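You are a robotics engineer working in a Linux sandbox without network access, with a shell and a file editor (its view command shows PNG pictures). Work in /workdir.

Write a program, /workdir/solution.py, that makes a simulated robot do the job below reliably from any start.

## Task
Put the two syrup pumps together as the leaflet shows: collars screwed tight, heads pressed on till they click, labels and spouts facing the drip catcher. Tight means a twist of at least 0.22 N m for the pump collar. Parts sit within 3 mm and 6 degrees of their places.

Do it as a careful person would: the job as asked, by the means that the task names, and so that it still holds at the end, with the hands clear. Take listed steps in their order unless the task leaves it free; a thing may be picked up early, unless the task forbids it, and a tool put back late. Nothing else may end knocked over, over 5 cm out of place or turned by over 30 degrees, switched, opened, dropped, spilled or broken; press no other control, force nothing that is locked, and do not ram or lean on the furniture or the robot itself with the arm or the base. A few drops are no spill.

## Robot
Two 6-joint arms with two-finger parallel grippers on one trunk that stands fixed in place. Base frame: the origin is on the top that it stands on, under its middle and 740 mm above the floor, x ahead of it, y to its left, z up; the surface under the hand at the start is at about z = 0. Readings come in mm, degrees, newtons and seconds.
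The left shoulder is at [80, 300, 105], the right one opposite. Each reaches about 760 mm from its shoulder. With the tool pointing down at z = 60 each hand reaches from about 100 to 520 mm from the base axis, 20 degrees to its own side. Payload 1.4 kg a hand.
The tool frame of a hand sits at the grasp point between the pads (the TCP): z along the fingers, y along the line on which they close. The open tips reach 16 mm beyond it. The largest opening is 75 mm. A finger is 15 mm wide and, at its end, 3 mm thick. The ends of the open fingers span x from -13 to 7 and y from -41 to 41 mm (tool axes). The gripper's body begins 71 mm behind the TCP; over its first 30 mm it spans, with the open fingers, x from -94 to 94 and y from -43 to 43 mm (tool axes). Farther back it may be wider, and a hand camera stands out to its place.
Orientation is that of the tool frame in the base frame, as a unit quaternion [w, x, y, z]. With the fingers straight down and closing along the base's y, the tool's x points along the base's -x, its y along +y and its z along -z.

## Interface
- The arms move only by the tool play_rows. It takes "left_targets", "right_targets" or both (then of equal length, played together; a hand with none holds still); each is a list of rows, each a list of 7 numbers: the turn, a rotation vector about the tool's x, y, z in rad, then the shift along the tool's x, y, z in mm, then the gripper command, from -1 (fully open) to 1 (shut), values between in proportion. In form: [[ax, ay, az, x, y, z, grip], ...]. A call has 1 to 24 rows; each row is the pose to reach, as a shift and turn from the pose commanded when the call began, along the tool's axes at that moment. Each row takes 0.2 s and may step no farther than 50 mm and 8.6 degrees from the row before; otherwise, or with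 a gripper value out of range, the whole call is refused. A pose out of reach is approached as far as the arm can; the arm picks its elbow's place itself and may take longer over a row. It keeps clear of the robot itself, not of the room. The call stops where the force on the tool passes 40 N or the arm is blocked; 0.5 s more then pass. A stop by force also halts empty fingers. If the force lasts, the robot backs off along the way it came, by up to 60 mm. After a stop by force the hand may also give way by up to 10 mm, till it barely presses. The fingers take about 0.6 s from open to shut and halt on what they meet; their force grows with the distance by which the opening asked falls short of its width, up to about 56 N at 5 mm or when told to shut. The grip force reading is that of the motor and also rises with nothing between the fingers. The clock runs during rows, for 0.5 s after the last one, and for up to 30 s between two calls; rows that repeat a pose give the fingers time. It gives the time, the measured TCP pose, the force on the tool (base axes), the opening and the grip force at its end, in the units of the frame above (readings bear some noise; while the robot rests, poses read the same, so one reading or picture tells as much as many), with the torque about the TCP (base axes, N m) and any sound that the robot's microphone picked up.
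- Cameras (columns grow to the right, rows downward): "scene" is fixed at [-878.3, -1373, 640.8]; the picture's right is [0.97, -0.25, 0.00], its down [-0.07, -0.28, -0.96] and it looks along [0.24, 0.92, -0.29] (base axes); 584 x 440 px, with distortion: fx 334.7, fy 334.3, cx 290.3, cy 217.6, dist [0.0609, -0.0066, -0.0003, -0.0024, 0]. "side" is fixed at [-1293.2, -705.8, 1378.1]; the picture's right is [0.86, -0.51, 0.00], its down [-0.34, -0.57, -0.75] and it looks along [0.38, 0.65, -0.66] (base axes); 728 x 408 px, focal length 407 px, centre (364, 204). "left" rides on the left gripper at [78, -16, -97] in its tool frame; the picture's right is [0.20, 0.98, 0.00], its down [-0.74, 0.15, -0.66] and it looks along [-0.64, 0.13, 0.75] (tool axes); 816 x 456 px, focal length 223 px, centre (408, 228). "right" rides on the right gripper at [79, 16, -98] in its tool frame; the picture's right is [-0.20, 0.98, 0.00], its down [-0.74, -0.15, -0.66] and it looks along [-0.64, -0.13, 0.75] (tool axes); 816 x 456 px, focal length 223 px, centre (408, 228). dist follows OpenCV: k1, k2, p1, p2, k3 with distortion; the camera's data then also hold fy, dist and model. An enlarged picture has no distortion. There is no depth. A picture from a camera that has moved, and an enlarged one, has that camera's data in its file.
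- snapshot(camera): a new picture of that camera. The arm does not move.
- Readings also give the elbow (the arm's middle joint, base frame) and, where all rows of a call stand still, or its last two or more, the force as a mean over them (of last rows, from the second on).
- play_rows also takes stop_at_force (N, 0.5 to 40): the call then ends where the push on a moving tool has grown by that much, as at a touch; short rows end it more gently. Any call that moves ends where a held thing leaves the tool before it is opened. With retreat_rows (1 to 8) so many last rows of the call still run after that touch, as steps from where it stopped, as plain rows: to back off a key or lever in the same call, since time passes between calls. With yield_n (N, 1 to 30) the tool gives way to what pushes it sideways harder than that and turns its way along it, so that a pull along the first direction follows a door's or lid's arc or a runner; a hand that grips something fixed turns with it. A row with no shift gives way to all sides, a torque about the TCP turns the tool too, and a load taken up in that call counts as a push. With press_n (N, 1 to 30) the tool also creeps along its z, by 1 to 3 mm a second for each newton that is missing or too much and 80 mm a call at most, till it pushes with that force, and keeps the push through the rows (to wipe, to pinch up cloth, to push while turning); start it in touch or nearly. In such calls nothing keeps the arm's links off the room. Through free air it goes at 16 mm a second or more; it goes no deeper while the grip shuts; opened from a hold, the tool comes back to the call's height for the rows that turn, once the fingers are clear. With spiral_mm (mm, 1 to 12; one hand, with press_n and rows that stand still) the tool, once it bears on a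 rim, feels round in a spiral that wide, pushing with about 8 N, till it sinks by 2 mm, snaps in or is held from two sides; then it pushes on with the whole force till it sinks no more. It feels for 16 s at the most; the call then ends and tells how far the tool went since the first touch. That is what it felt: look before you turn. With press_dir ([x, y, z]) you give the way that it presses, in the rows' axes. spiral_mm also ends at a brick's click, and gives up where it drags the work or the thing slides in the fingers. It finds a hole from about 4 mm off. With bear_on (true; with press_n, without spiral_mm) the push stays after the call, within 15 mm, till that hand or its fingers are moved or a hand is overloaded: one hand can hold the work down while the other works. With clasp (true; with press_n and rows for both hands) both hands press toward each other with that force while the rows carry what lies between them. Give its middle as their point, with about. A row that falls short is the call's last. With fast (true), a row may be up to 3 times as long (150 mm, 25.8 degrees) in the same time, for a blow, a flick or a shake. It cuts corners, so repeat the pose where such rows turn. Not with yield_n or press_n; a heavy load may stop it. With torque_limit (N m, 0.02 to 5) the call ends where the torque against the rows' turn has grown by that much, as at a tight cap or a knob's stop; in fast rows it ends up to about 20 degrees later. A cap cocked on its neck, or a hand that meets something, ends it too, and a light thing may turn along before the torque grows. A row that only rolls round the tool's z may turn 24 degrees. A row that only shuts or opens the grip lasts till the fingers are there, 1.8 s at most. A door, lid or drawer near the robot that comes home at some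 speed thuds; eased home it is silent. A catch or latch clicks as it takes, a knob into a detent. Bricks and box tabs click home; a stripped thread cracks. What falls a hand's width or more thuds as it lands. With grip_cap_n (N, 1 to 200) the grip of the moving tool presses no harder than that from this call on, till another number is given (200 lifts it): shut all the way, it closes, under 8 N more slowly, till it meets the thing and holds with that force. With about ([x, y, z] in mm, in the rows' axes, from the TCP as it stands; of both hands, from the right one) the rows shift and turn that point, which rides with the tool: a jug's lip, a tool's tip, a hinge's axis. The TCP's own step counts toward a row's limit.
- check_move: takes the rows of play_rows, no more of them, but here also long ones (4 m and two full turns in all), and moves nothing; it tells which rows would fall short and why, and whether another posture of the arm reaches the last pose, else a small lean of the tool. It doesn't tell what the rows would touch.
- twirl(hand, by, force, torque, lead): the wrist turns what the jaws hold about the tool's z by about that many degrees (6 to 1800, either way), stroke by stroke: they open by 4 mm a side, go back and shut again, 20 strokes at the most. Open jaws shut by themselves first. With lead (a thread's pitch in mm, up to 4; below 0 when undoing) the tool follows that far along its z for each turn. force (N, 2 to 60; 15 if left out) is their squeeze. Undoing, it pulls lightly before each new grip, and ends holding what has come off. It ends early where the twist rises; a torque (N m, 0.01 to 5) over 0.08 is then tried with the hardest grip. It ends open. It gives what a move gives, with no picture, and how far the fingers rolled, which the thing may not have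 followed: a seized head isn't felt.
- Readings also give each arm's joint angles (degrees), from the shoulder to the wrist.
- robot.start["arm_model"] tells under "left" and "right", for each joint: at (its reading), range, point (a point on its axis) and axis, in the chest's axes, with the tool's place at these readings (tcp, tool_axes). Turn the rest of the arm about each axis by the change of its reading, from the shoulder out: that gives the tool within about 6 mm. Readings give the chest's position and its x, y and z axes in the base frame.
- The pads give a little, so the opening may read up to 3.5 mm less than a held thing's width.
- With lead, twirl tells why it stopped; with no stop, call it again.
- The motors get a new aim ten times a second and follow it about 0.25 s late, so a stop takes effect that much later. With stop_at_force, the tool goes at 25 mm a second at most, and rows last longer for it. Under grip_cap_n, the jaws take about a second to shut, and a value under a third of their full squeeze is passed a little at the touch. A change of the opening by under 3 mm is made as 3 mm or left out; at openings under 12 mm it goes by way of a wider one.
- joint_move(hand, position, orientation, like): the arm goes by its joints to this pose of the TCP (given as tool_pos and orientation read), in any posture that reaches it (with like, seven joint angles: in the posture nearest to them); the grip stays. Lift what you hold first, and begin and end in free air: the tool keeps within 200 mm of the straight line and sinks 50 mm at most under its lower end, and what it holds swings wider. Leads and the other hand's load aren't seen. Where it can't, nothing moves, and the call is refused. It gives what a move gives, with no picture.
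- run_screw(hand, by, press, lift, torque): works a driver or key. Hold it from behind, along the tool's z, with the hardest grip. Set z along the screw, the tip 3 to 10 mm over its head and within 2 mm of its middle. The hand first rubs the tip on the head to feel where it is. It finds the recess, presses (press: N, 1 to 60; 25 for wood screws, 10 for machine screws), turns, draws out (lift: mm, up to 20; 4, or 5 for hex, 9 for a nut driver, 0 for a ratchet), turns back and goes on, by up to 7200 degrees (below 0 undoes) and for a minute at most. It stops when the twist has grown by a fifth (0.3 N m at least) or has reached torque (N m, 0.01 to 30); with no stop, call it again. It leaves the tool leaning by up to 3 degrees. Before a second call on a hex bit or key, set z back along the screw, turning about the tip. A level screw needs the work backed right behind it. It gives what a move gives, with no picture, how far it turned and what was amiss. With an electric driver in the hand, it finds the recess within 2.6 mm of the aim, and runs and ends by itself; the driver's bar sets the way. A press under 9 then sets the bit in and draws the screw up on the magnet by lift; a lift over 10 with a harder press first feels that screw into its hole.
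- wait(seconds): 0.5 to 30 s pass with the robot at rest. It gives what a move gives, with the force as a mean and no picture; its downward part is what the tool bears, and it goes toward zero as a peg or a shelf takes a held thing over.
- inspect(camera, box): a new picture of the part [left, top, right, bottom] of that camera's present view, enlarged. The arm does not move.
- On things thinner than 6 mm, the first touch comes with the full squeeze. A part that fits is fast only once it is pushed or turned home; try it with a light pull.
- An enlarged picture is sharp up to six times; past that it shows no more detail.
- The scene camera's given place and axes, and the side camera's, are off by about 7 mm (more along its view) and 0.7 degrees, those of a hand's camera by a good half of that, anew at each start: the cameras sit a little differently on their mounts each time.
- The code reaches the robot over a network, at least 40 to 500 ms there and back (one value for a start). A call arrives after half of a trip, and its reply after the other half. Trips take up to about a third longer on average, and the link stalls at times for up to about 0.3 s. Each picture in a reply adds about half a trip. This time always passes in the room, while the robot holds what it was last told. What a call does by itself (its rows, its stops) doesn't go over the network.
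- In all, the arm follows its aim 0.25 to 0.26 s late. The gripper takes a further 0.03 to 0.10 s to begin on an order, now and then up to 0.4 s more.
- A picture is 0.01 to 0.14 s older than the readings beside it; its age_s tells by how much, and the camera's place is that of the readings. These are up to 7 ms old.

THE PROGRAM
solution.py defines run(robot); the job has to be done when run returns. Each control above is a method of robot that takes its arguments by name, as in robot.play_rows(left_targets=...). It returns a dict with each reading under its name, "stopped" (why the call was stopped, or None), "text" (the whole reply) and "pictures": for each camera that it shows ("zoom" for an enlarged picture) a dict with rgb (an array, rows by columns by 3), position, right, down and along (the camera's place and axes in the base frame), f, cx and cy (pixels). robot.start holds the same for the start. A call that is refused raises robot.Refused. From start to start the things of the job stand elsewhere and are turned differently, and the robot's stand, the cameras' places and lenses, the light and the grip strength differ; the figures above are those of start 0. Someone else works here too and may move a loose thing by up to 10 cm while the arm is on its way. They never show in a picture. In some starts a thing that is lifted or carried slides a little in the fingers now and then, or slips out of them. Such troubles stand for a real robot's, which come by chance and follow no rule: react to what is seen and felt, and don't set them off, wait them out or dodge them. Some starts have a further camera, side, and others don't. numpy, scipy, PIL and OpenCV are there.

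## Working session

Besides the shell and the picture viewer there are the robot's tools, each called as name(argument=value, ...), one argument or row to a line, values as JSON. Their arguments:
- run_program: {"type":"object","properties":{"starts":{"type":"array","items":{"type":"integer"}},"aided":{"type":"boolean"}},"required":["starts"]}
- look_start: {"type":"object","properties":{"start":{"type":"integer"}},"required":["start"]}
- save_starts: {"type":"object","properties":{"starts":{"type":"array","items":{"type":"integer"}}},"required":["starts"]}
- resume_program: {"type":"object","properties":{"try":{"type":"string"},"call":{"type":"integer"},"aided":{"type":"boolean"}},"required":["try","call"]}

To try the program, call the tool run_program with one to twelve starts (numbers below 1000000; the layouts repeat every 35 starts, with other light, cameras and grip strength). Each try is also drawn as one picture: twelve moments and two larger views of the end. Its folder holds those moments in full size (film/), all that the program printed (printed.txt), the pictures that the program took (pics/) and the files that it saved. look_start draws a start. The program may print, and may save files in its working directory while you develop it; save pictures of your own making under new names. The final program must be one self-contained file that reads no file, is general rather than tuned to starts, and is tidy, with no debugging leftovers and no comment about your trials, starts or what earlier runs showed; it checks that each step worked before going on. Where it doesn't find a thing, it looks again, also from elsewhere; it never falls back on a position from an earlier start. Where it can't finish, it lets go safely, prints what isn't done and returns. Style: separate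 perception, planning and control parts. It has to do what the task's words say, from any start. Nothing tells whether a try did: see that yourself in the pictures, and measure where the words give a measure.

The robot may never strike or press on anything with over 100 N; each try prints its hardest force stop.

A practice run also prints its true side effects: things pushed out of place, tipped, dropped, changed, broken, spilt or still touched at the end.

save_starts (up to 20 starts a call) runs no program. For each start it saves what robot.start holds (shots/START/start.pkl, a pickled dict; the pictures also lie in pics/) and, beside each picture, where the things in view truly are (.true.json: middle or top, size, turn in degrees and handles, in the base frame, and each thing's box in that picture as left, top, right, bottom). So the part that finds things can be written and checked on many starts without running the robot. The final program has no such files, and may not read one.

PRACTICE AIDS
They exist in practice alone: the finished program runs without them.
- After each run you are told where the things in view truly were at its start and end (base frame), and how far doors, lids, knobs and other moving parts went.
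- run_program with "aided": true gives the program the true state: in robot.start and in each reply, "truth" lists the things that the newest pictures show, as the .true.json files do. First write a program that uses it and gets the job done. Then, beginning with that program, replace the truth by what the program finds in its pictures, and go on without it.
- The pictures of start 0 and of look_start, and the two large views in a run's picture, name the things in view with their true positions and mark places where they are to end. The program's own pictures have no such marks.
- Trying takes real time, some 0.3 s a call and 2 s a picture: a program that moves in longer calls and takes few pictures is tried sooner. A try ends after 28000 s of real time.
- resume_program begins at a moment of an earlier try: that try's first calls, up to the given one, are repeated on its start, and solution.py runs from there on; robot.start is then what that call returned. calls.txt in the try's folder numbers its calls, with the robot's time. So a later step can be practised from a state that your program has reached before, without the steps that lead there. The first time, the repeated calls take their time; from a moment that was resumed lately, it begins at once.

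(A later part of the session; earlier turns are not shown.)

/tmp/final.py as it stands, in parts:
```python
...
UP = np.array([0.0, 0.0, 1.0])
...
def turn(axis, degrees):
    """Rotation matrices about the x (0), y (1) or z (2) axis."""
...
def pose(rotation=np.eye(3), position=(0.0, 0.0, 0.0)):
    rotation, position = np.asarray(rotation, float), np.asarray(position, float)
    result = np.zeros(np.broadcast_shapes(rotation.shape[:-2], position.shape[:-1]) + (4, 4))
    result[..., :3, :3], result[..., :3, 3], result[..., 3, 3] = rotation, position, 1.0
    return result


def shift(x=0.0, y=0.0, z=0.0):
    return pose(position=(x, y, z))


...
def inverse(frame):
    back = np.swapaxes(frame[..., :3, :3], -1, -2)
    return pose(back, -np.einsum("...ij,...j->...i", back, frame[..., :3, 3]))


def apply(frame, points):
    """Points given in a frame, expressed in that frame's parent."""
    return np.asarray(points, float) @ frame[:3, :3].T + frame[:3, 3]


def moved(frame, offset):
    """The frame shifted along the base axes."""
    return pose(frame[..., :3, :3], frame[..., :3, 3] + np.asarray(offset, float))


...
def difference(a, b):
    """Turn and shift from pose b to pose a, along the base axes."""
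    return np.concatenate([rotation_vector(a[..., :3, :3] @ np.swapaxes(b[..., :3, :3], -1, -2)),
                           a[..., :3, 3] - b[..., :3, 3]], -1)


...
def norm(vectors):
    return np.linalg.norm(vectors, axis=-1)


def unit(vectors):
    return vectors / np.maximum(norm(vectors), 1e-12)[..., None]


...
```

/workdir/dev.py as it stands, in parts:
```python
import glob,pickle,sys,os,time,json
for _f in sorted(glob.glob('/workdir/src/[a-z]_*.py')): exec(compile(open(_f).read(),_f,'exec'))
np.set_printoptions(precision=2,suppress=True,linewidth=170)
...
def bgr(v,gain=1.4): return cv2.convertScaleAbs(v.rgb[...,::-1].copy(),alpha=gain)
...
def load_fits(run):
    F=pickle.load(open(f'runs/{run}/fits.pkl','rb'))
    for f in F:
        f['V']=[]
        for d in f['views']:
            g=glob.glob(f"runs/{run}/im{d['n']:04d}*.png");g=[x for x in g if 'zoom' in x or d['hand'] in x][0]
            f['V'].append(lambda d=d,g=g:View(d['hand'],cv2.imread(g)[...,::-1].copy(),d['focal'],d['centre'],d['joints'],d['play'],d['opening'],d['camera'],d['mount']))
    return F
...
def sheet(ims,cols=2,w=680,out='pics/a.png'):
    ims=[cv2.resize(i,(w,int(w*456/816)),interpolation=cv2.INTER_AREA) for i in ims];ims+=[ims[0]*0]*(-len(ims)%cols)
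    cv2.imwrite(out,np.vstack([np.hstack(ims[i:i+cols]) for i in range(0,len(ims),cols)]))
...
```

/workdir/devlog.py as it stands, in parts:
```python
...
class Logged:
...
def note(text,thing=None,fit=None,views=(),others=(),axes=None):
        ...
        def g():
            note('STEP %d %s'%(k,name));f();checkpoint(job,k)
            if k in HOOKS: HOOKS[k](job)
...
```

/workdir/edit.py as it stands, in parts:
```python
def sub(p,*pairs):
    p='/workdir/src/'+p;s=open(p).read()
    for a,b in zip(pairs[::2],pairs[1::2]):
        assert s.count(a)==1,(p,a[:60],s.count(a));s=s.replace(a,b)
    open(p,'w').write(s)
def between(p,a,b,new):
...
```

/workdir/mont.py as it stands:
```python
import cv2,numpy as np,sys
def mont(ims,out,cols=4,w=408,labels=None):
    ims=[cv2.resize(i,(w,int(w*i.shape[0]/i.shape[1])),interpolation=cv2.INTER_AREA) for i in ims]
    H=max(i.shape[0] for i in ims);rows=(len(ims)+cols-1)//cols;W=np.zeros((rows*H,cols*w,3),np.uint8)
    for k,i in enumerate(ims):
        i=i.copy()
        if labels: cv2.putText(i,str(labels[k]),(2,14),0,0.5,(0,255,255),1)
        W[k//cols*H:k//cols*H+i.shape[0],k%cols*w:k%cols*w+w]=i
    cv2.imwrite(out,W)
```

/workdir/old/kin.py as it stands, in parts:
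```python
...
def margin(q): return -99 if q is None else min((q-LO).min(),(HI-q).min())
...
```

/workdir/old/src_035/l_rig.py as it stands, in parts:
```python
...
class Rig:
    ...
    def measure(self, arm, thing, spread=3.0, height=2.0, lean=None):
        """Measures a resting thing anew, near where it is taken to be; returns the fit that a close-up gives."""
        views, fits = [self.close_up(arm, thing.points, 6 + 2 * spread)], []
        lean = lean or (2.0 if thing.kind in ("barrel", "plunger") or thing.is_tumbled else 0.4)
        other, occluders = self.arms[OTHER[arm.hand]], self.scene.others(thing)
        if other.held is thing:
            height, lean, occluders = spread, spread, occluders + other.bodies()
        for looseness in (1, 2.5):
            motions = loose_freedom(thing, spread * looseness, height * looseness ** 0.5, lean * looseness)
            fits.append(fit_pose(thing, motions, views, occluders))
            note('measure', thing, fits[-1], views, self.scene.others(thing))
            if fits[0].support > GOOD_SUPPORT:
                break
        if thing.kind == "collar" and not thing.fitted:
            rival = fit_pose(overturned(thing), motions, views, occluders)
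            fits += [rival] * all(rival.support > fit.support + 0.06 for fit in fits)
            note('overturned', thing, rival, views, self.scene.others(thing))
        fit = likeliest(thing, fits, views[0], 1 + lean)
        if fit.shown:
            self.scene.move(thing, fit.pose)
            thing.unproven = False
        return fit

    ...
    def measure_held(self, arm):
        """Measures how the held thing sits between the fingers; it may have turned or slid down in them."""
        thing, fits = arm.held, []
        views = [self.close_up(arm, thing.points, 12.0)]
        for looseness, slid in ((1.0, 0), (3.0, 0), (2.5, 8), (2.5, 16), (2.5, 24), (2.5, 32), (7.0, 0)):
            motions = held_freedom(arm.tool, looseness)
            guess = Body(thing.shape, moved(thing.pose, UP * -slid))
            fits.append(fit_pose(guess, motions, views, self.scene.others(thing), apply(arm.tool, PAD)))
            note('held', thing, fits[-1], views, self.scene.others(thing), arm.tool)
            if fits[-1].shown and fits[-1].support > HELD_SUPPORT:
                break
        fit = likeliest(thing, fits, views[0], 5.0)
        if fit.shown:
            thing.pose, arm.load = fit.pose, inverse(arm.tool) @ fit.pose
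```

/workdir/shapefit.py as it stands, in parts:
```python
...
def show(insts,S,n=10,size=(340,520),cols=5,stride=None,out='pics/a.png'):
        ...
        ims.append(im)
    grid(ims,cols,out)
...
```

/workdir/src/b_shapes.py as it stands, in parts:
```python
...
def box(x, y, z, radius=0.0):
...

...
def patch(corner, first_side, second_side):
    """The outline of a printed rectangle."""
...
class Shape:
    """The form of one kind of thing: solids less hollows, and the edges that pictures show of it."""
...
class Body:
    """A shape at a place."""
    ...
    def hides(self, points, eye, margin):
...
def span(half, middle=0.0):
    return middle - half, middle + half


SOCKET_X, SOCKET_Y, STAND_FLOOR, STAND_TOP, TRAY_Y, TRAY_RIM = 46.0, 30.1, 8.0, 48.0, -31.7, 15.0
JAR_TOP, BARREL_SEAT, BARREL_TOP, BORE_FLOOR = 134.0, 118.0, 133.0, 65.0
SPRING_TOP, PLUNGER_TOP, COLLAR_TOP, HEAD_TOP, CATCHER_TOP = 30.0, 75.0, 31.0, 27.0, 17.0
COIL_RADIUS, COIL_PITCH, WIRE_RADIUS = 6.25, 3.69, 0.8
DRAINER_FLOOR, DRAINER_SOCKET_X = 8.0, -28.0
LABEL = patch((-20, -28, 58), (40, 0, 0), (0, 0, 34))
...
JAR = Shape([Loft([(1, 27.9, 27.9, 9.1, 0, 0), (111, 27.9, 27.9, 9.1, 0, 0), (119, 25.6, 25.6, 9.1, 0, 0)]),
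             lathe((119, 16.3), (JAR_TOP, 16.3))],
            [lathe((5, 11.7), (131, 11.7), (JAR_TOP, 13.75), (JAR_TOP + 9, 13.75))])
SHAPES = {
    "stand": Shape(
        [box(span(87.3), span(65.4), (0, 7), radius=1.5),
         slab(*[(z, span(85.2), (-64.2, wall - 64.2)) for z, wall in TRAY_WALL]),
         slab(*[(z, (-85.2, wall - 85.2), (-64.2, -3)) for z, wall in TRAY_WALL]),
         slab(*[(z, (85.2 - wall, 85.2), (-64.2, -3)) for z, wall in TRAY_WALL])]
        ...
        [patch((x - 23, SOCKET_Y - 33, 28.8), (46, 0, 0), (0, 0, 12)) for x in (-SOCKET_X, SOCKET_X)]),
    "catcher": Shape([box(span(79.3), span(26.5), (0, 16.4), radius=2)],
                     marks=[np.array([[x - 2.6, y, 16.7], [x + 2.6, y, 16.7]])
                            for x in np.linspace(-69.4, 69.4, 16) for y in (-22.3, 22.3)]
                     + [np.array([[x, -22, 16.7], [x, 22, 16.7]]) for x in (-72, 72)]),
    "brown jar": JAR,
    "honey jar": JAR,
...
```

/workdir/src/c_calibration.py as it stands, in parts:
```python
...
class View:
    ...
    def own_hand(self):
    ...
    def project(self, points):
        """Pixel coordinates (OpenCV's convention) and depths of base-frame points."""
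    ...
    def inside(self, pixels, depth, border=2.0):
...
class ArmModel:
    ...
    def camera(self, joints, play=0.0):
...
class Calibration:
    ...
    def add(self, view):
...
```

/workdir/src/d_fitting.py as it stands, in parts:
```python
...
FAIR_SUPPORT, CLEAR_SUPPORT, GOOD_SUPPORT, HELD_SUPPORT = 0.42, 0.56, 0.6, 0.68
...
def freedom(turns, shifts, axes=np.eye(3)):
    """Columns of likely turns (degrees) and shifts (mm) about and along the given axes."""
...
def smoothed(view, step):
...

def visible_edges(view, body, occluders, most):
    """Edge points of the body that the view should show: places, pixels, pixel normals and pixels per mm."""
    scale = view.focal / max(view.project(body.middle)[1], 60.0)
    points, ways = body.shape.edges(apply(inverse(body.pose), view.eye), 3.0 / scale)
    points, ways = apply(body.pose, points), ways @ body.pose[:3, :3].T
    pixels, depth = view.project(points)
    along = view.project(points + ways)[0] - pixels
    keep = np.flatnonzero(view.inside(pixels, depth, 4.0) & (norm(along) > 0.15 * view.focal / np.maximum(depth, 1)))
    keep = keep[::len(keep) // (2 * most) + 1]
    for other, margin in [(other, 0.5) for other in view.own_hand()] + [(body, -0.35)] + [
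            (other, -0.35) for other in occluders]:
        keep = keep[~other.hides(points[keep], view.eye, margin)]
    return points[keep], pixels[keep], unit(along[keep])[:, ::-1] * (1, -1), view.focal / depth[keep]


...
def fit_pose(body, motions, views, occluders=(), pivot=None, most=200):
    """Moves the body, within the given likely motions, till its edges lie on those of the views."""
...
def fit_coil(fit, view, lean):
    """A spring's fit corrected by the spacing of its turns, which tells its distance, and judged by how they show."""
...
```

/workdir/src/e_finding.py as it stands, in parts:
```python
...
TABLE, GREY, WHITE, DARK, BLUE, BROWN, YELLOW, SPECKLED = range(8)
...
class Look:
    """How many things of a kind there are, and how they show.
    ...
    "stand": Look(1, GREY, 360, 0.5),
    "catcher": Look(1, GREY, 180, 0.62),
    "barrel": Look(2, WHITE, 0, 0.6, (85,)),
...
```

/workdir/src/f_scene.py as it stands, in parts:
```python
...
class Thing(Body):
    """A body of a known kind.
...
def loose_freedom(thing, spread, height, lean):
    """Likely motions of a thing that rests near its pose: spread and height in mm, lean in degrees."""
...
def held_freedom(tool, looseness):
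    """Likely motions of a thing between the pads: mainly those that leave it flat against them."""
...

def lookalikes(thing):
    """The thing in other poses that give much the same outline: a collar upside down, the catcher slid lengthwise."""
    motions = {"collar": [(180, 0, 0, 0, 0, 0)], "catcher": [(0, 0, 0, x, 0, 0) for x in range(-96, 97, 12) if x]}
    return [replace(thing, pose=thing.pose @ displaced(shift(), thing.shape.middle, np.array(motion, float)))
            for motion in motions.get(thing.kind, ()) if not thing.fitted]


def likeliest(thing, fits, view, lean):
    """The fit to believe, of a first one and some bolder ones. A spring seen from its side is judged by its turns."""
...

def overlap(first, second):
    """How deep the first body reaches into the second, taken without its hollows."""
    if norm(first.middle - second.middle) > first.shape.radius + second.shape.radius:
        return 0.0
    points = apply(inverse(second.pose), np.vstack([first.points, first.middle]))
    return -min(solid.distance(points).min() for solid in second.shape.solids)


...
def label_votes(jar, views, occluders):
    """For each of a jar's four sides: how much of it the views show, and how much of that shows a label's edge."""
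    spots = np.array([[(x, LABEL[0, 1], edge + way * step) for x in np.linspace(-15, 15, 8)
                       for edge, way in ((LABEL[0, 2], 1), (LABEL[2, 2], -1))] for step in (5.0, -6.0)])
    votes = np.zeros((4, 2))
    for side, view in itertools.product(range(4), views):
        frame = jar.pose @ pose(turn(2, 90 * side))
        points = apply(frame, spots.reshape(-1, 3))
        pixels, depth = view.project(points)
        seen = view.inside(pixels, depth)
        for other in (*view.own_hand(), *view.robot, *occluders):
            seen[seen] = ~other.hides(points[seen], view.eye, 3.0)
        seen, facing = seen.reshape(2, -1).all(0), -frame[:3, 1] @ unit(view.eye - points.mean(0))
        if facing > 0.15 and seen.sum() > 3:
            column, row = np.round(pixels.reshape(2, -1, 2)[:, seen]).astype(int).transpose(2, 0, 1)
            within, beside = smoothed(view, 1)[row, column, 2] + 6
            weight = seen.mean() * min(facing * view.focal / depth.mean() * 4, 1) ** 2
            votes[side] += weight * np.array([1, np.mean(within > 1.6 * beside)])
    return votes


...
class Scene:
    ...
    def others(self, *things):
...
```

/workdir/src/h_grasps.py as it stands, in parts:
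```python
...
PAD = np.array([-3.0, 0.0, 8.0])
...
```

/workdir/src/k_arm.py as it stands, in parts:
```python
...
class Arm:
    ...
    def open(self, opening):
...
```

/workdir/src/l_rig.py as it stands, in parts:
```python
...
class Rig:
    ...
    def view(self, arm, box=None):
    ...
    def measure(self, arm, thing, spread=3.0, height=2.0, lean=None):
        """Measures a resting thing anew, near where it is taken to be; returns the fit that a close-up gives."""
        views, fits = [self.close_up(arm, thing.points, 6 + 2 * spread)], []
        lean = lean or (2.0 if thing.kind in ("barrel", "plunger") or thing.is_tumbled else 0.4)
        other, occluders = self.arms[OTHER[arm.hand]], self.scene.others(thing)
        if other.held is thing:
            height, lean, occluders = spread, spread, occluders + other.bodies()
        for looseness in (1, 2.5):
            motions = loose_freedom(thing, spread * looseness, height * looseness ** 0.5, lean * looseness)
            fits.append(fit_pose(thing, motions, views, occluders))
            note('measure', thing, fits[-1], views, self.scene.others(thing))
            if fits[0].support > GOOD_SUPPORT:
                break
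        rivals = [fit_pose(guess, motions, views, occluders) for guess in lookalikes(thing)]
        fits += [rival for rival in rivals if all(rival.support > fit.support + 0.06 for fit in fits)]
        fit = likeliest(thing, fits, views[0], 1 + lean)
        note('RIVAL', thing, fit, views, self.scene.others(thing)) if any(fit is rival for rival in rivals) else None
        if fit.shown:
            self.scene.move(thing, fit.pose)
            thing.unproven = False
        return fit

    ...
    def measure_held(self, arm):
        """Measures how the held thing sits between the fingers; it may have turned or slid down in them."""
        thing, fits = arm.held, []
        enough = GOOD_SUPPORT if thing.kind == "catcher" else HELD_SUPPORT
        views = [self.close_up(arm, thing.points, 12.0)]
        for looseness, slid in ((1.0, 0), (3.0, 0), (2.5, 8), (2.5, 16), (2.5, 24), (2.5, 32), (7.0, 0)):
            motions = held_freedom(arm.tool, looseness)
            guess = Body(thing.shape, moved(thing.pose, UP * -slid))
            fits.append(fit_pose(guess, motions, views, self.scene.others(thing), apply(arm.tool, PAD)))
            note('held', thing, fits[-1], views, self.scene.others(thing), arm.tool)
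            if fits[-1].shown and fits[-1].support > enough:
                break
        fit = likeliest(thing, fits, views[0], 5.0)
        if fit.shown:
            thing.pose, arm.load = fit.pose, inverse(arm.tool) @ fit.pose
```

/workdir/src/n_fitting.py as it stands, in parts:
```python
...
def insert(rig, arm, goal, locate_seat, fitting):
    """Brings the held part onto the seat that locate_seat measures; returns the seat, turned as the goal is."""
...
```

```bash
cd /workdir && export OMP_NUM_THREADS=1 && cat > /tmp/e.py <<'E'
import sys;sys.path.insert(0,'/workdir')
from edit import *
between('b_shapes.py','    "catcher": Shape([box','    "brown jar": JAR,','''    "catcher": Shape([box(span(79.3), span(26.5), (0, 16.4), radius=2)],
                     marks=[patch((x - 2.6, -BAR_LENGTH / 2, BAR_TOP), (5.2, 0, 0), (0, BAR_LENGTH, 0))
                            for x in BAR_PITCH * centred(BARS)]),
''')
sub('b_shapes.py','''    return middle - half, middle + half

''','''    return middle - half, middle + half


def centred(count):
    return np.arange(count) - (count - 1) / 2

''','DRAINER_FLOOR, DRAINER_SOCKET_X = ','BARS, BAR_PITCH, BAR_LENGTH, BAR_TOP = 16, 9.253, 44.6, 16.7\nDRAINER_FLOOR, DRAINER_SOCKET_X = ')
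sub('e_finding.py','Look(1, GREY, 180, 0.62)','Look(1, GREY, 180, 0.66)')
open('/workdir/src/d_fitting.py','a').write('''

def fit_grille(fit, view, occluders, lean):
    """The catcher's fit moved to where its grille takes in the bars that the view shows, and judged by them as well."""
    window = np.array([BARS, round(BAR_LENGTH)])
    side, bar, across = np.meshgrid(centred(3) / 2, *map(centred, window + 22), indexing="ij")
    points = apply(fit.pose, np.stack([(bar + side) * BAR_PITCH, across, np.full(bar.shape, BAR_TOP)], -1))
    seen = in_sight(view, points, occluders, 1.0).all(0)
    left, middle, right = (cv2.remap(smoothed(view, 1), pixels, None, cv2.INTER_LINEAR).mean(-1) + 10
                           for pixels in np.float32(view.project(points)[0]))
    barred, seen = (np.lib.stride_tricks.sliding_window_view(part, window).mean((2, 3))
                    for part in (seen & (middle > 1.17 * np.maximum(left, right)), seen))
    slides = np.stack(np.meshgrid(BAR_PITCH * centred(23), centred(23), indexing="ij"), -1)
    best = np.unravel_index(np.argmax(np.maximum(barred - seen / 2, 0.05) - 1e-4 * norm(slides)), seen.shape)
    if norm(slides[best]) > 1:
        guess = Body(SHAPES["catcher"], fit.pose @ shift(*slides[best]))
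        fit = fit_pose(guess, freedom([lean / 3, lean / 3, 0.7], [1.0] * 3), [view], occluders)
    return replace(fit, support=min(fit.support, 0.2 + (barred[best] + 0.02) / (seen[best] + 0.02)))
''')
sub('d_fitting.py','def visible_edges(view','''def in_sight(view, points, occluders, margin):
    """Which points the view shows, past its own hand and some other bodies grown by a margin."""
    seen = view.inside(*view.project(points))
    for other in (*view.own_hand(), *occluders):
        seen[seen] = ~other.hides(points[seen], view.eye, margin)
    return seen


def visible_edges(view''')
between('f_scene.py','def lookalikes(','def overlap(','''def likeliest(thing, fits, view, occluders, lean):
    """The fit to believe, of a first one and some bolder ones. A spring's turns and the catcher's bars count, if they show."""
    favour, facing = 0.03, unit(view.eye - thing.middle) @ thing.pose[:3, 2]
    if thing.kind == "spring" and abs(facing) < 0.8:
        fits, favour = [fit_coil(fit, view, lean) for fit in fits], 0.01
    if thing.kind == "catcher" and facing > 0.35:
        fits = [fit_grille(fit, view, occluders, lean) for fit in fits]
    return max(fits, key=lambda fit: (fit.shown, fit.support + favour * (fit is fits[0])))


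''')
sub('f_scene.py','''        seen = view.inside(pixels, depth)
        for other in (*view.own_hand(), *view.robot, *occluders):
            seen[seen] = ~other.hides(points[seen], view.eye, 3.0)
        seen, facing = seen.reshape(2, -1).all(0), -frame[:3, 1] @ unit(view.eye - points.mean(0))
''','''        seen = in_sight(view, points, [*view.robot, *occluders], 3.0).reshape(2, -1).all(0)
        facing = -frame[:3, 1] @ unit(view.eye - points.mean(0))
''')
sub('l_rig.py','''        rivals = [fit_pose(guess, motions, views, occluders) for guess in lookalikes(thing)]
        fits += [rival for rival in rivals if all(rival.support > fit.support + 0.06 for fit in fits)]
        fit = likeliest(thing, fits, views[0], 1 + lean)
        note('RIVAL', thing, fit, views, self.scene.others(thing)) if any(fit is rival for rival in rivals) else None
''','''        if thing.kind == "collar" and not thing.fitted:
            overturned = Body(thing.shape, thing.pose @ pose(turn(0, 180), UP * COLLAR_TOP))
            rival = fit_pose(overturned, motions, views, occluders)
            fits += [rival] * all(rival.support > fit.support + 0.06 for fit in fits)
        fit = likeliest(thing, fits, views[0], occluders, 1 + lean)
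        note('TAKEN', thing, fit, views, self.scene.others(thing)) if thing.kind == 'catcher' or fit.pose[:3, 2] @ thing.pose[:3, 2] < 0 else None
''','''        enough = GOOD_SUPPORT if thing.kind == "catcher" else HELD_SUPPORT
''','','fits[-1].support > enough','fits[-1].support > HELD_SUPPORT',
'''        fit = likeliest(thing, fits, views[0], 5.0)
''','''        fit = likeliest(thing, fits, views[0], self.scene.others(thing), 5.0)
        note('TAKEN', thing, fit, views, self.scene.others(thing), arm.tool) if thing.kind == 'catcher' else None
''')
E
python3 /tmp/e.py; grep -n "def inside" -A4 src/c_calibration.py; grep -n "def project" -A6 src/c_calibration.py; cat > gr3.py <<'E'
exec(open('dev.py').read())
for run in sys.argv[1:]:
    try: F=load_fits(run)
    except Exception as e: continue
    done=set()
    for i,f in enumerate(F):
        if f['kind']!='catcher' or f['text'] not in('measure','held') or f['views'][0]['n'] in done: continue
        n=f['views'][0]['n'];done.add(n);v=f['V'][0]();occ=[Body(SHAPES[k],p) for k,p in f['others']]
        old=max([g for g in F if g['views'][0]['n']==n and g['kind']=='catcher'],key=lambda g:g['support']+0.03*(g is f))
        th=Thing(SHAPES['catcher'],f['before'],'catcher');t=time.time();fits=[]
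        if f['text']=='held':
            tool=v.camera@inverse(v.mount)
            for l,slid in ((1.0, 0), (3.0, 0), (2.5, 8), (2.5, 16), (2.5, 24), (2.5, 32), (7.0, 0)):
                fits.append(fit_pose(Body(th.shape,moved(th.pose,UP*-slid)),held_freedom(tool,l),[v],occ,apply(tool,PAD)))
                if fits[-1].shown and fits[-1].support>HELD_SUPPORT: break
            lean=5
        else:
            on=th.pose[2,3]>5;sp,lean=(4,2.5) if on else (3,0.4)
            for l in (1,2.5):
                fits.append(fit_pose(th,loose_freedom(th,sp*l,2*l**.5,lean*l),[v],occ))
                if fits[0].support>GOOD_SUPPORT: break
            lean+=1
        f2=likeliest(th,fits,v,occ,lean)
        st=[p for k,p in f['others'] if k=='stand'];loc=(inverse(st[0])@f2.pose)[:3,3]-(0,TRAY_Y,0) if st else np.ones(3)*999
        d=difference(f2.pose,old['pose']);flag='!!' if f2.support<0.7 or norm(d[3:])>2.5 or norm(d[:3])>2 else 'ok'
        print(flag,run,i,f['text'][:4],'old %.2f new %s -> %.2f n%d face %.2f'%(old['support'],' '.join('%.2f'%x.support for x in fits[:3]),f2.support,f2.seen,unit(v.eye-th.middle)@th.pose[:3,2]),'diff',np.round(d,1),('LOC %s'%np.round(loc,1)) if norm(loc)<90 else 'z %.1f'%f2.pose[2,3],'%.1fs'%(time.time()-t),flush=True)
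E
R=$(ls -d runs/02[0-9]_start* runs/03[0-9]_start* | sed 's/runs.//' ); (timeout 550 python3 gr3.py $(echo $R | cut -d' ' -f1-52) > /tmp/a.txt 2>&1 &) ; timeout 550 python3 gr3.py $(echo $R | cut -d' ' -f53-120) > /tmp/b.txt 2>&1; sleep 15; cat /tmp/a.txt /tmp/b.txt | cut -c1-2 | sort | uniq -c; cat /tmp/a.txt /tmp/b.txt | grep -v "^ok" | sed 's/_start/_/; s/  */ /g' | cut -c4-150
```

```text
47:    def inside(self, pixels, depth, border=2.0):
48-        size = np.array(self.rgb.shape[1::-1])
49-        return (depth > 20) & ((pixels >= border) & (pixels <= size - 1 - border)).all(-1)
50-
51-
36:    def project(self, points):
37-        """Pixel coordinates (OpenCV's convention) and depths of base-frame points."""
38-        local = (points - self.camera[:3, 3]) @ self.camera[:3, :3]
39-        depth = local[..., 2]
40-        return local[..., :2] / np.maximum(depth, 1.0)[..., None] * self.focal + self.centre, depth
41-
42-    def rays(self, pixels):
    114 !!
      4 03
      1 ce
    504 ok
_119 | s0.99 [ 0.29 -0.21 0.76] | s1.11 [ 0.42 -0.27 1.67]
_120 | s0.99 [0.1 0.1 0.14] | s1.21 [ 0.16 -0.22 1.31]
_121 | s1.07 [0.14 0.17 0.67] | s1.16 [0.12 0.18 1.44]
_122 | s1.23 [0.5 0.03 0.97] | s1.33 [-0.27 0.21 0.3 ]
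0.69 diff [ 0.1 -0.8 0.4 1.1 0.8 1.4] z 21.7 0.1s
020_53 12 meas old 0.71 new 0.81 -> 0.81 n307 face 0.87 diff [ 0.3 -2.4 0.3 -0.1 -0.3 0.4] LOC [ 0.1 -1.2 9.2] 0.2s
020_54 4 held old 0.68 new 0.79 -> 0.79 n289 face 0.69 diff [-2.3 0. 0.2 -0.2 -1.7 -0.6] LOC [ 0.2 -21.5 38.2] 0.1s
020_54 7 held old 0.65 new 0.77 -> 0.77 n289 face 0.66 diff [-2.1 -0.1 0.1 -0.1 -1.5 -0. ] LOC [ 1.5 -19. 35.2] 0.1s
021_49 4 held old 0.64 new 0.73 -> 0.73 n289 face 0.67 diff [-2.3 0.3 0. -0.2 -0.6 -0.3] LOC [ -0.9 -21.6 34.9] 0.1s
021_49 7 held old 0.64 new 0.80 -> 0.80 n289 face 0.67 diff [-2.5 0.4 0.1 -0.4 -1.7 -0.8] LOC [ 1.9 -19.9 33.8] 0.1s
021_71 6 meas old 0.72 new 0.81 -> 0.79 n292 face 0.42 diff [ 0.2 -0.8 -0.1 -9.4 1.3 1.9] z 0.5 0.1s
021_71 16 meas old 0.72 new 0.76 -> 0.81 n313 face 0.79 diff [ 2.6 0.7 0.3 -0.2 -0.1 0.5] LOC [0.3 0.2 8.8] 0.2s
021_74 11 meas old 0.67 new 0.83 -> 0.83 n263 face 0.90 diff [ 0.2 -0.6 -0. 4.5 0.1 -0.4] LOC [0.3 1.1 7.9] 0.1s
021_75 12 meas old 0.70 new 0.86 -> 0.86 n311 face 0.87 diff [ 1.2 -1.2 -0.3 4. 0.3 0.7] LOC [0.2 1.1 8. ] 0.2s
023_76 0 meas old 0.25 new 0.11 0.13 -> 0.11 n298 face 0.81 diff [ 0. 0.1 -0. -0.2 4.6 -0.3] z 0.0 0.3s
023_77 2 held old 0.68 new 0.81 -> 0.79 n297 face 0.37 diff [ 0.4 -0.1 -0.1 -2.3 -8.3 1. ] z 21.2 0.2s
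023_78 12 meas old 0.73 new 0.81 -> 0.88 n278 face 0.84 diff [ 0.7 0.8 0.2 4. -0.2 -0.5] LOC [-1.2 1.1 8.4] 0.3s
023_81 9 meas old 0.71 new 0.83 -> 0.83 n316 face 0.78 diff [ 1.2 -1.9 -0.4 1.1 0.1 1.5] LOC [0.5 0.7 8.4] 0.1s
026_76 7 held old 0.67 new 0.80 -> 0.80 n288 face 0.68 diff [-2.2 -0.1 -0. -0. -1.6 -0.3] LOC [ 1. -19.5 33.7] 0.1s
026_77 2 held old 0.69 new 0.81 -> 0.78 n297 face 0.37 diff [ 0. -0. 0. -2.6 -9.5 1.4] z 18.4 0.1s
027_112 2 held old 0.70 new 0.82 -> 0.79 n295 face 0.36 diff [ 0.4 -0.1 -0.2 -2.5 -8.1 0.9] z 17.1 0.1s
027_113 9 held old 0.70 new 0.80 -> 0.80 n290 face 0.66 diff [ 1.8 3.7 0.2 -0.8 1.2 0. ] LOC [ 0.6 -20.8 38.8] 0.1s
027_113 17 held old 0.67 new 0.78 -> 0.78 n293 face 0.65 diff [ 1. 2.8 -0.2 -0.6 1.1 -0.5] LOC [ -1.4 -19.1 35.7] 0.1s
027_113 22 meas old 0.67 new 0.84 -> 0.83 n257 face 0.90 diff [-0.1 -0.2 0. -0.9 -8.2 -0.2] LOC [8.1 1. 8.5] 0.1s
027_116 1 meas old 0.19 new 0.32 0.50 -> 0.79 n290 face 0.80 diff [ -0.2 1.5 0.6 -54.4 8.4 -1.6] z 0.2 0.4s
027_116 3 meas old 0.78 new 0.88 -> 0.88 n278 face 0.88 diff [ 0.3 0.1 0.1 1.1 -0.8 2.5] z -0.1 0.1s
035_117 0 meas old 0.48 new 0.57 0.58 -> 0.92 n288 face 0.82 diff [ -0.3 -0. -0. -53.4 15.9 0.5] z 0.1 1.2s
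035_117 2 meas old 0.42 new 0.52 0.38 -> 0.85 n291 face 0.76 diff [ -0.3 0.1 0. -53.5 15.9 0.5] z 0.1 0.2s
035_117 4 held old 0.46 new 0.57 0.56 0.39 -> 0.79 n276 face 0.69 diff [ -0.5 0.3 -0.3 -53.7 15.5 0.8] z 20.1 0.9s
035_117 11 held old 0.49 new 0.51 0.38 0.38 -> 0.79 n277 face 0.69 diff [-23.6 -1.6 1.2 1.2 44.6 -1. ] LOC [-54.3 -21.1 38.7] 0.9s
035_117 19 held old 0.54 new 0.49 0.60 0.42 -> 0.74 n301 face 0.37 diff [ 0. -2.2 0.3 0.5 54.5 -3.1] LOC [-50.8 -20.1 34.2] 1.1s
035_117 29 meas old 0.50 new 0.26 0.42 -> 0.72 n297 face 0.86 diff [ 0.6 9.9 4.9 -0.5 54.2 6.1] LOC [-60.8 -8.7 17.1] 0.3s
035_117 33 meas old 0.53 new 0.27 0.39 -> 0.56 n300 face 0.86 diff [-3.6 10.6 1.9 2.9 60.2 5.6] LOC [-61. -6.1 15.2] 0.2s
035_117 37 meas old 0.48 new 0.48 0.48 -> 0.85 n302 face 0.86 diff [ 3.1 4.9 0.4 -1.8 59.7 6.9] LOC [-61.7 -4.1 14.4] 0.3s
035_118 1 meas old 0.03 new 0.02 0.02 -> 0.02 n299 face 0.76 diff [ 0. -0. -0.4 0.2 -0.1 0. ] z -0.1 0.3s
035_118 21 held old 0.68 new 0.73 -> 0.73 n293 face 0.66 diff [ 2.2 -0.3 -0.2 -0.1 1.7 -0.5] LOC [ 0.3 -18.7 35. ] 0.1s
035_121 17 meas old 0.68 new 0.75 -> 0.83 n296 face 0.81 diff [ 1.9 -0.8 -0.1 0.2 0.7 2. ] LOC [0.6 0.9 9.1] 0.3s
035_123 22 held old 0.64 new 0.75 -> 0.75 n288 face 0.68 diff [-2.5 0.1 0.2 -0.3 -1.7 -0.6] LOC [ 1.1 -26.4 58.4] 0.1s
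035_123 29 held old 0.68 new 0.75 -> 0.75 n292 face 0.67 diff [-2.4 0.4 0.1 -0.5 -1.7 -0.5] z 21.2 0.1s
035_123 38 meas old 0.71 new 0.84 -> 0.81 n296 face 0.39 diff [ 0. 0. 0. -1.9 -10. 1.4] z 2.1 0.2s
035_123 39 held old 0.73 new 0.77 -> 0.77 n294 face 0.30 diff [ 1.3 -0.2 -0.3 0.6 2.5 0.3] z 19.3 0.1s
035_124 9 held old 0.69 new 0.82 -> 0.82 n293 face 0.68 diff [-2.5 -0. 0.2 -0.1 -1.8 -0.8] LOC [ 1.2 -20.2 39.9] 0.1s
035_124 12 held old 0.68 new 0.78 -> 0.78 n290 face 0.66 diff [-2.1 0.1 0.1 -0.2 -0.9 -0.1] LOC [ 0.9 -18.5 34.2] 0.1s
036_124 5 held old 0.72 new 0.82 -> 0.82 n294 face 0.69 diff [ -0.7 -5.5 -0.1 0.6 -10.2 -1.9] LOC [ 0.1 -19.3 34.5] 0.1s
036_124 15 meas old 0.76 new 0.76 -> 0.79 n302 face 0.86 diff [-0.6 -0.4 -0.2 0.6 9.1 -0.8] LOC [ 8.7 -1.1 10.8] 0.3s
036_124 19 meas old 0.53 new 0.50 0.61 -> 0.79 n306 face 0.70 diff [ 2.4 -1.6 3.7 -1.5 -24.8 -1.4] LOC [-1.6 -2.1 9. ] 0.3s
036_124 21 meas old 0.60 new 0.76 -> 0.84 n328 face 0.65 diff [ 0.9 -1.1 0.7 0.4 -6.1 -0.4] LOC [-1.6 0.1 9. ] 0.2s
036_141 1 meas old 0.31 new 0.11 0.12 -> 0.11 n299 face 0.75 diff [ 0.2 -0.1 -2.2 -82.1 14.7 0.1] z -0.3 0.2s
036_141 5 meas old 0.62 new 0.68 -> 0.68 n298 face 0.48 diff [ 0.7 -0.5 -1.5 -1.1 1.5 2.5] z -0.3 0.1s
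036_141 6 meas old 0.64 new 0.59 0.75 -> 0.76 n295 face 0.39 diff [ 2. -0.8 -0.1 -10.5 2. 2.8] z 0.1 0.3s
036_141 7 held old 0.71 new 0.66 0.80 -> 0.80 n289 face 0.30 diff [ 1.2 -0.3 0.1 -1.5 -0. 2. ] z 16.3 0.1s
036_141 8 held old 0.68 new 0.61 0.62 0.61 -> 0.85 n275 face 0.29 diff [ -4.6 29.4 0. -12.6 -2.5 -20.1] LOC [-16.9 -17.7 16.2] 0.6s
036_141 15 meas old 0.74 new 0.78 -> 0.81 n311 face 0.79 diff [ 2.8 0.7 0.4 -0.3 -0.1 0.8] LOC [0.8 0.2 8.8] 0.2s
036_144 21 meas old 0.65 new 0.83 -> 0.83 n267 face 0.89 diff [ 2.4 -1.6 0.1 0.2 0.6 2.7] LOC [0.5 0.7 8.8] 0.2s
036_145 9 meas old 0.73 new 0.86 -> 0.86 n298 face 0.87 diff [ 0.9 -2.6 -0.6 1.6 -0.1 1.9] LOC [1.1 0.7 8.1] 0.1s
036_88 3 held old 0.70 new 0.80 -> 0.80 n292 face 0.66 diff [-2.1 -0.1 0.2 -0.2 -1.6 -0.3] LOC [ 2.1 -21.5 40. ] 0.1s
036_89 9 held old 0.69 new 0.79 -> 0.79 n288 face 0.70 diff [0.2 0. 0. 0.5 1. 3.9] LOC [ -0.3 -20.8 38.9] 0.1s
036_89 13 held old 0.68 new 0.76 -> 0.76 n289 face 0.71 diff [-0.2 0. -0.1 0.5 0.5 3.3] LOC [ -2. -18.7 37.8] 0.1s
037_147 4 meas old 0.74 new 0.83 -> 0.79 n297 face 0.40 diff [ 0.1 -0.1 -0. -2.8 -9.8 1.4] z 0.2 0.1s
037_147 13 meas old 0.59 new 0.54 0.50 -> 0.68 n307 face 0.69 diff [-2.7 1.7 1.8 -3.5 -1.2 -8.5] LOC [-0.5 -7.7 8.4] 0.4s
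037_148 9 meas old 0.68 new 0.82 -> 0.87 n309 face 0.91 diff [-0.1 0.5 -0.1 2.1 18.1 0.2] LOC [17.3 0.6 11.8] 0.1s
037_148 11 meas old 0.64 new 0.59 0.64 -> 0.87 n268 face 0.94 diff [ 0.5 6.8 -0.6 5.3 5.8 -7. ] LOC [17.3 0.4 11.8] 0.3s
037_148 18 meas old 0.54 new 0.63 -> 0.82 n310 face 0.63 diff [-0.1 0.9 -0.2 -1.6 8.4 2.1] LOC [-0.6 -0.2 8.6] 0.2s
037_149 1 meas old 0.27 new 0.10 0.09 -> 0.10 n301 face 0.76 diff [ -0.4 -0.1 0.2 -36.9 0.5 0.2] z 1.1 0.2s
037_149 15 meas old 0.62 new 0.60 0.59 -> 0.77 n294 face 0.88 diff [-0.2 2.6 -0.3 7.2 0.4 -8.4] LOC [ 0.2 -3. 8.3] 0.3s
037_151 11 meas old 0.64 new 0.59 0.60 -> 0.87 n309 face 0.94 diff [ 0.7 -0.5 -0.2 6.3 1.2 1.1] LOC [ 5.6 2. 11.8] 0.6s
037_152 9 meas old 0.61 new 0.88 -> 0.88 n308 face 0.91 diff [ -1. 1.3 -0.1 -2.1 -10. 4.3] LOC [ 7.6 0.1 11.9] 0.2s
037_152 11 meas old 0.65 new 0.59 0.72 -> 0.87 n305 face 0.94 diff [ -0.3 -5.7 0.1 2.2 -81.8 -4.2] LOC [ 7.6 0. 11.9] 0.6s
037_152 14 meas old 0.60 new 0.49 0.55 -> 0.91 n284 face 0.92 diff [-0. -6.1 -1.1 -1.2 -5.2 -5.5] LOC [ 6.5 0.8 11.6] 0.5s
037_152 19 meas old 0.59 new 0.86 -> 0.86 n314 face 0.89 diff [ 0.2 0.8 0.2 -1.1 -6.2 2.1] LOC [ 6. 1.8 11.8] 0.2s
037_153 9 meas old 0.53 new 0.76 -> 0.80 n302 face 0.77 diff [ 2. -0.2 1.3 -2.2 12.6 3.3] LOC [-9.3 1.1 11.8] 0.2s
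037_153 11 meas old 0.61 new 0.57 0.62 -> 0.80 n306 face 0.80 diff [-1.4 12.3 -0.5 13.1 13.3 -7.8] LOC [-9.3 0.8 11.9] 0.5s
037_153 13 meas old 0.65 new 0.38 0.36 -> 0.38 n319 face 0.75 diff [ 0.6 -0.5 0.7 -2.7 73.6 4.5] LOC [ 5.6 -8.5 20.8] 0.3s
037_153 16 meas old 0.70 new 0.30 0.44 -> 0.72 n326 face 0.71 diff [-3. -1.4 -2.7 2.3 -2.9 -2.6] LOC [ 1.2 -1.9 18.7] 0.5s
037_153 21 meas old 0.57 new 0.73 -> 0.80 n313 face 0.71 diff [ 0.6 -4.9 0.3 1.5 0.1 0.4] LOC [-9.4 1. 12.2] 0.3s
037_153 23 meas old 0.56 new 0.34 0.73 -> 0.80 n314 face 0.68 diff [-0.8 -3.9 -0.8 5.7 4.8 -5.2] LOC [-9.4 0.9 12.2] 0.7s
037_154 10 meas old 0.62 new 0.60 -> 0.77 n291 face 0.92 diff [ 0.9 2.8 0.2 5.5 -4.8 -8.8] LOC [ 0.1 -3. 8. ] 0.1s
037_155 10 meas old 0.58 new 0.35 0.62 -> 0.76 n299 face 0.81 diff [-1.8 3.8 -1.3 9.2 -1. -8.8] LOC [-0.4 -2.8 8.5] 0.4s
038_148 10 meas old 0.68 new 0.49 0.82 -> 0.86 n302 face 1.00 diff [ 0.3 0.4 0.1 4.4 2.6 -9.2] LOC [-0.4 2.1 7.6] 0.5s
038_151 13 meas old 0.59 new 0.47 0.48 -> 0.78 n324 face 0.90 diff [ 1.5 2.3 0.8 66.6 11.3 -1.1] LOC [-31.9 -4. 12.3] 0.6s
038_152 10 meas old 0.65 new 0.37 0.70 -> 0.88 n310 face 0.84 diff [ 0.8 5.1 0.6 12.3 -5. -9.7] LOC [-0.1 -0. 7.9] 0.3s
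038_153 5 held old 0.71 new 0.82 -> 0.82 n289 face 0.67 diff [-2.2 -0.2 0.1 -0.1 -1.7 -0.3] LOC [ 9.1 -18.8 34.2] 0.1s
038_153 12 meas old 0.67 new 0.64 -> 0.88 n310 face 0.99 diff [-2.7 1.6 0.1 5.1 -2. -7.5] LOC [ 6.9 1. 11.6] 0.2s
038_156 9 meas old 0.59 new 0.88 -> 0.88 n296 face 0.91 diff [ 0.8 1.3 0.3 -1.5 -6.2 2.2] LOC [ 8.1 1.7 11.4] 0.1s
038_156 11 meas old 0.61 new 0.59 0.64 -> 0.78 n299 face 0.94 diff [-4.9 -2.7 -1.1 7.7 -7.7 -5.5] LOC [ 8.1 -2.4 11.5] 0.3s
038_156 14 meas old 0.75 new 0.81 -> 0.88 n308 face 0.99 diff [-4.1 0.2 -0.4 -0.1 0.1 1. ] LOC [ 8. 2.2 11.1] 0.1s
038_156 16 meas old 0.71 new 0.72 -> 0.88 n270 face 0.98 diff [ -2. 4.8 -0.4 4.2 -27.8 -7. ] LOC [ 8.1 1.4 11.4] 0.1s
038_157 11 meas old 0.70 new 0.58 0.69 -> 0.92 n312 face 0.99 diff [ 0.1 -5.4 -0. -5.5 9.9 -6.8] LOC [ 6.3 1.8 11.3] 0.3s
038_158 1 meas old 0.06 new 0.14 0.13 -> 0.14 n298 face 0.76 diff [-0.1 0.2 1.2 -1.7 -1.3 1.9] z 3.9 0.1s
038_158 7 held old 0.73 new 0.68 -> 0.68 n285 face 0.79 diff [ 0.3 -0.4 -0.2 0.3 0.9 1.7] LOC [ 0.3 -20.6 34.8] 0.1s
038_158 15 meas old 0.59 new 0.54 0.84 -> 0.84 n301 face 0.87 diff [ 0.3 6.2 -0.4 11.8 1.4 -9.4] LOC [-0.5 1.5 8.1] 0.2s
039_151 9 meas old 0.67 new 0.83 -> 0.90 n312 face 0.99 diff [ 0.1 -1.3 -0.4 8.5 1.3 1.4] LOC [ 8.4 0.2 11.4] 0.1s
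039_151 10 meas old 0.73 new 0.52 0.80 -> 0.89 n308 face 1.00 diff [ 1.8 0.3 0.1 9.9 2.8 -2.1] LOC [ 8.4 0.1 11.4] 0.3s
039_153 12 meas old 0.59 new 0.53 0.71 -> 0.89 n302 face 0.96 diff [ 3.4 13.4 0.3 5.8 -17.9 -6.6] LOC [18. 1.4 12.5] 0.3s
039_156 9 meas old 0.72 new 0.62 -> 0.92 n323 face 0.96 diff [ 1.2 -0.3 0.3 -1.5 -62.5 -1.7] LOC [-29.6 0.1 12.2] 0.2s
039_156 12 meas old 0.72 new 0.57 0.65 -> 0.90 n334 face 0.98 diff [ -0.9 -0.9 -0.3 -1.1 -72.3 -3.6] LOC [-29.5 0.2 12.3] 0.3s
039_156 21 meas old 0.48 new 0.68 -> 0.87 n313 face 0.76 diff [ 0.2 -3.7 0.1 0.3 -23.8 -1.5] LOC [-4.1 1.4 11.9] 0.1s
039_157 1 meas old 0.30 new 0.13 0.13 -> 0.13 n297 face 0.85 diff [ -0.3 0.4 -0. -56. -15.8 1.1] z 2.3 0.1s
039_157 14 meas old 0.71 new 0.87 -> 0.87 n307 face 0.99 diff [ 1.5 -4.7 -0. -6.1 -62.5 -5.8] LOC [-0.1 1.7 7.7] 0.1s
039_157 16 meas old 0.73 new 0.59 0.77 -> 0.85 n307 face 0.99 diff [ -0.2 -2.9 0. -5.7 -27.1 -7.6] LOC [-0.1 1.7 7.9] 0.3s
039_157 20 meas old 0.70 new 0.79 -> 0.87 n291 face 0.98 diff [ 2.8 -2.4 -0.1 -5.3 -1. -3.7] LOC [-0.1 1.6 7.9] 0.1s
039_157 21 meas old 0.80 new 0.61 -> 0.66 n310 face 0.97 diff [-3. -0.1 0.6 -6. 10.8 -2.8] LOC [-1.2 2.5 11.7] 0.1s
039_157 30 meas old 0.34 new 0.14 0.15 -> 0.14 n314 face 0.86 diff [ 0. -0. -0. 0.2 -0. -0.3] z -11.0 0.1s
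039_157 32 meas old 0.40 new 0.19 0.19 -> 0.19 n259 face 0.93 diff [ 0.1 -0.1 -0.1 0.4 4.6 1.1] z -9.7 0.1s
039_157 34 meas old 0.52 new 0.28 0.51 -> 0.22 n336 face 0.42 diff [-0.9 0.1 -0.4 -0.3 -4.9 0.5] z 6.2 0.2s
039_157 36 meas old 0.52 new 0.28 0.75 -> 0.23 n336 face 0.43 diff [-0.7 0.2 -0.3 -0.4 -2. 0.8] z 6.4 0.1s
039_157 38 meas old 0.74 new 0.51 0.55 -> 0.55 n90 face -0.35 diff [ 1.4 -0.3 3.9 -3.8 46.3 1.6] z 1.7 0.1s
039_157 41 meas old 0.63 new 0.42 0.48 -> 0.48 n82 face -0.17 diff [ 0.1 -7. 0.2 -2.2 -54.5 -3. ] z 0.6 0.1s
039_157 44 meas old 0.75 new 0.31 0.35 -> 0.35 n96 face -0.34 diff [-0.3 9.4 -1. -8.1 47.3 13.5] z 11.2 0.1s
039_157 47 meas old 0.64 new 0.43 0.46 -> 0.46 n88 face -0.14 diff [ -0.8 9.8 -2.6 -3.1 -106.2 13.1] z 4.5 0.1s
039_157 50 meas old 0.70 new 0.53 0.31 -> 0.53 n321 face 0.01 diff [ 0.2 0.2 0.8 -1.4 96.5 1.1] z -11.8 0.1s
039_157 52 meas old 0.73 new 0.52 0.48 -> 0.52 n110 face -0.02 diff [ 2.4 0.4 7.1 -9.9 -99.4 -5.9] z -14.3 0.1s
039_157 55 meas old 0.34 new 0.14 0.12 -> 0.14 n325 face 0.24 diff [ -1.1 -16.1 4.1 27.2 79.7 1.3] z -8.0 0.1s
039_157 58 meas old 0.44 new 0.22 0.17 -> 0.22 n317 face 0.43 diff [ -1.4 -19.9 -0.3 -4.4 -27.7 3. ] z -3.3 0.1s
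039_157 61 meas old 0.70 new 0.45 0.47 -> 0.45 n86 face -0.23 diff [ 2.5 10.9 1.8 6.5 -87.6 -1.1] z -6.7 0.1s
039_157 64 meas old 0.55 new 0.22 0.20 -> 0.22 n98 face -0.35 diff [ 0.3 17.8 0.8 -18.3 -95.9 -1.7] z -8.4 0.1s
039_157 67 meas old 0.47 new 0.24 0.41 -> 0.41 n272 face 0.02 diff [-1.8 0.8 -3.3 -0.5 -0.4 1. ] z -10.8 0.1s
039_157 69 meas old 0.75 new 0.29 0.37 -> 0.37 n63 face -0.14 diff [ -1.8 9.3 -4.7 -7. -92.2 -3.3] z -7.7 0.1s
039_157 72 meas old 0.69 new 0.47 0.62 -> 0.62 n137 face -0.08 diff [ 0.7 0.1 3. 5.3 -1.4 -1.3] z -6.1 0.1s
```

```bash
cd /workdir && export OMP_NUM_THREADS=1 && cat > gr4.py <<'E'
exec(open('dev.py').read())
ims=[]
for a in sys.argv[1:]:
    run,i=a.split(':');run=run.replace('_','_start');f=load_fits(run)[int(i)];v=f['V'][0]();occ=[Body(SHAPES[k],p) for k,p in f['others']]
    th=Thing(SHAPES['catcher'],f['pose'],'catcher');fit=fit_pose(th,loose_freedom(th,2,2,2),[v],occ)
    window=np.array([16,45]);side, bar, across = np.meshgrid(centred(3) / 2, *map(centred, window + 22), indexing="ij")
    points = apply(fit.pose, np.stack([(bar + side) * BAR_PITCH, across, np.full(bar.shape, BAR_TOP)], -1))
    seen = in_sight(v, points, occ, 1.0).all(0);px=np.float32(v.project(points)[0])
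    l,m,r=(cv2.remap(smoothed(v, 1), p, None, cv2.INTER_LINEAR).mean(-1) + 10 for p in px);b=m>1.17*np.maximum(l,r)
    im=bgr(v,1.2)
    for u,s in zip(px[1][:,::3][seen[:,::3]],b[:,::3][seen[:,::3]]): cv2.circle(im,(int(u[0]),int(u[1])),1,(0,255,0) if s else (0,0,255),-1)
    cv2.putText(im,a,(8,30),0,1,(0,0,255),2);ims.append(im)
sheet(ims,2,816)
E
python3 gr4.py 021_71:6 027_113:22 036_124:15 036_141:6
```

```text
(no output)
```

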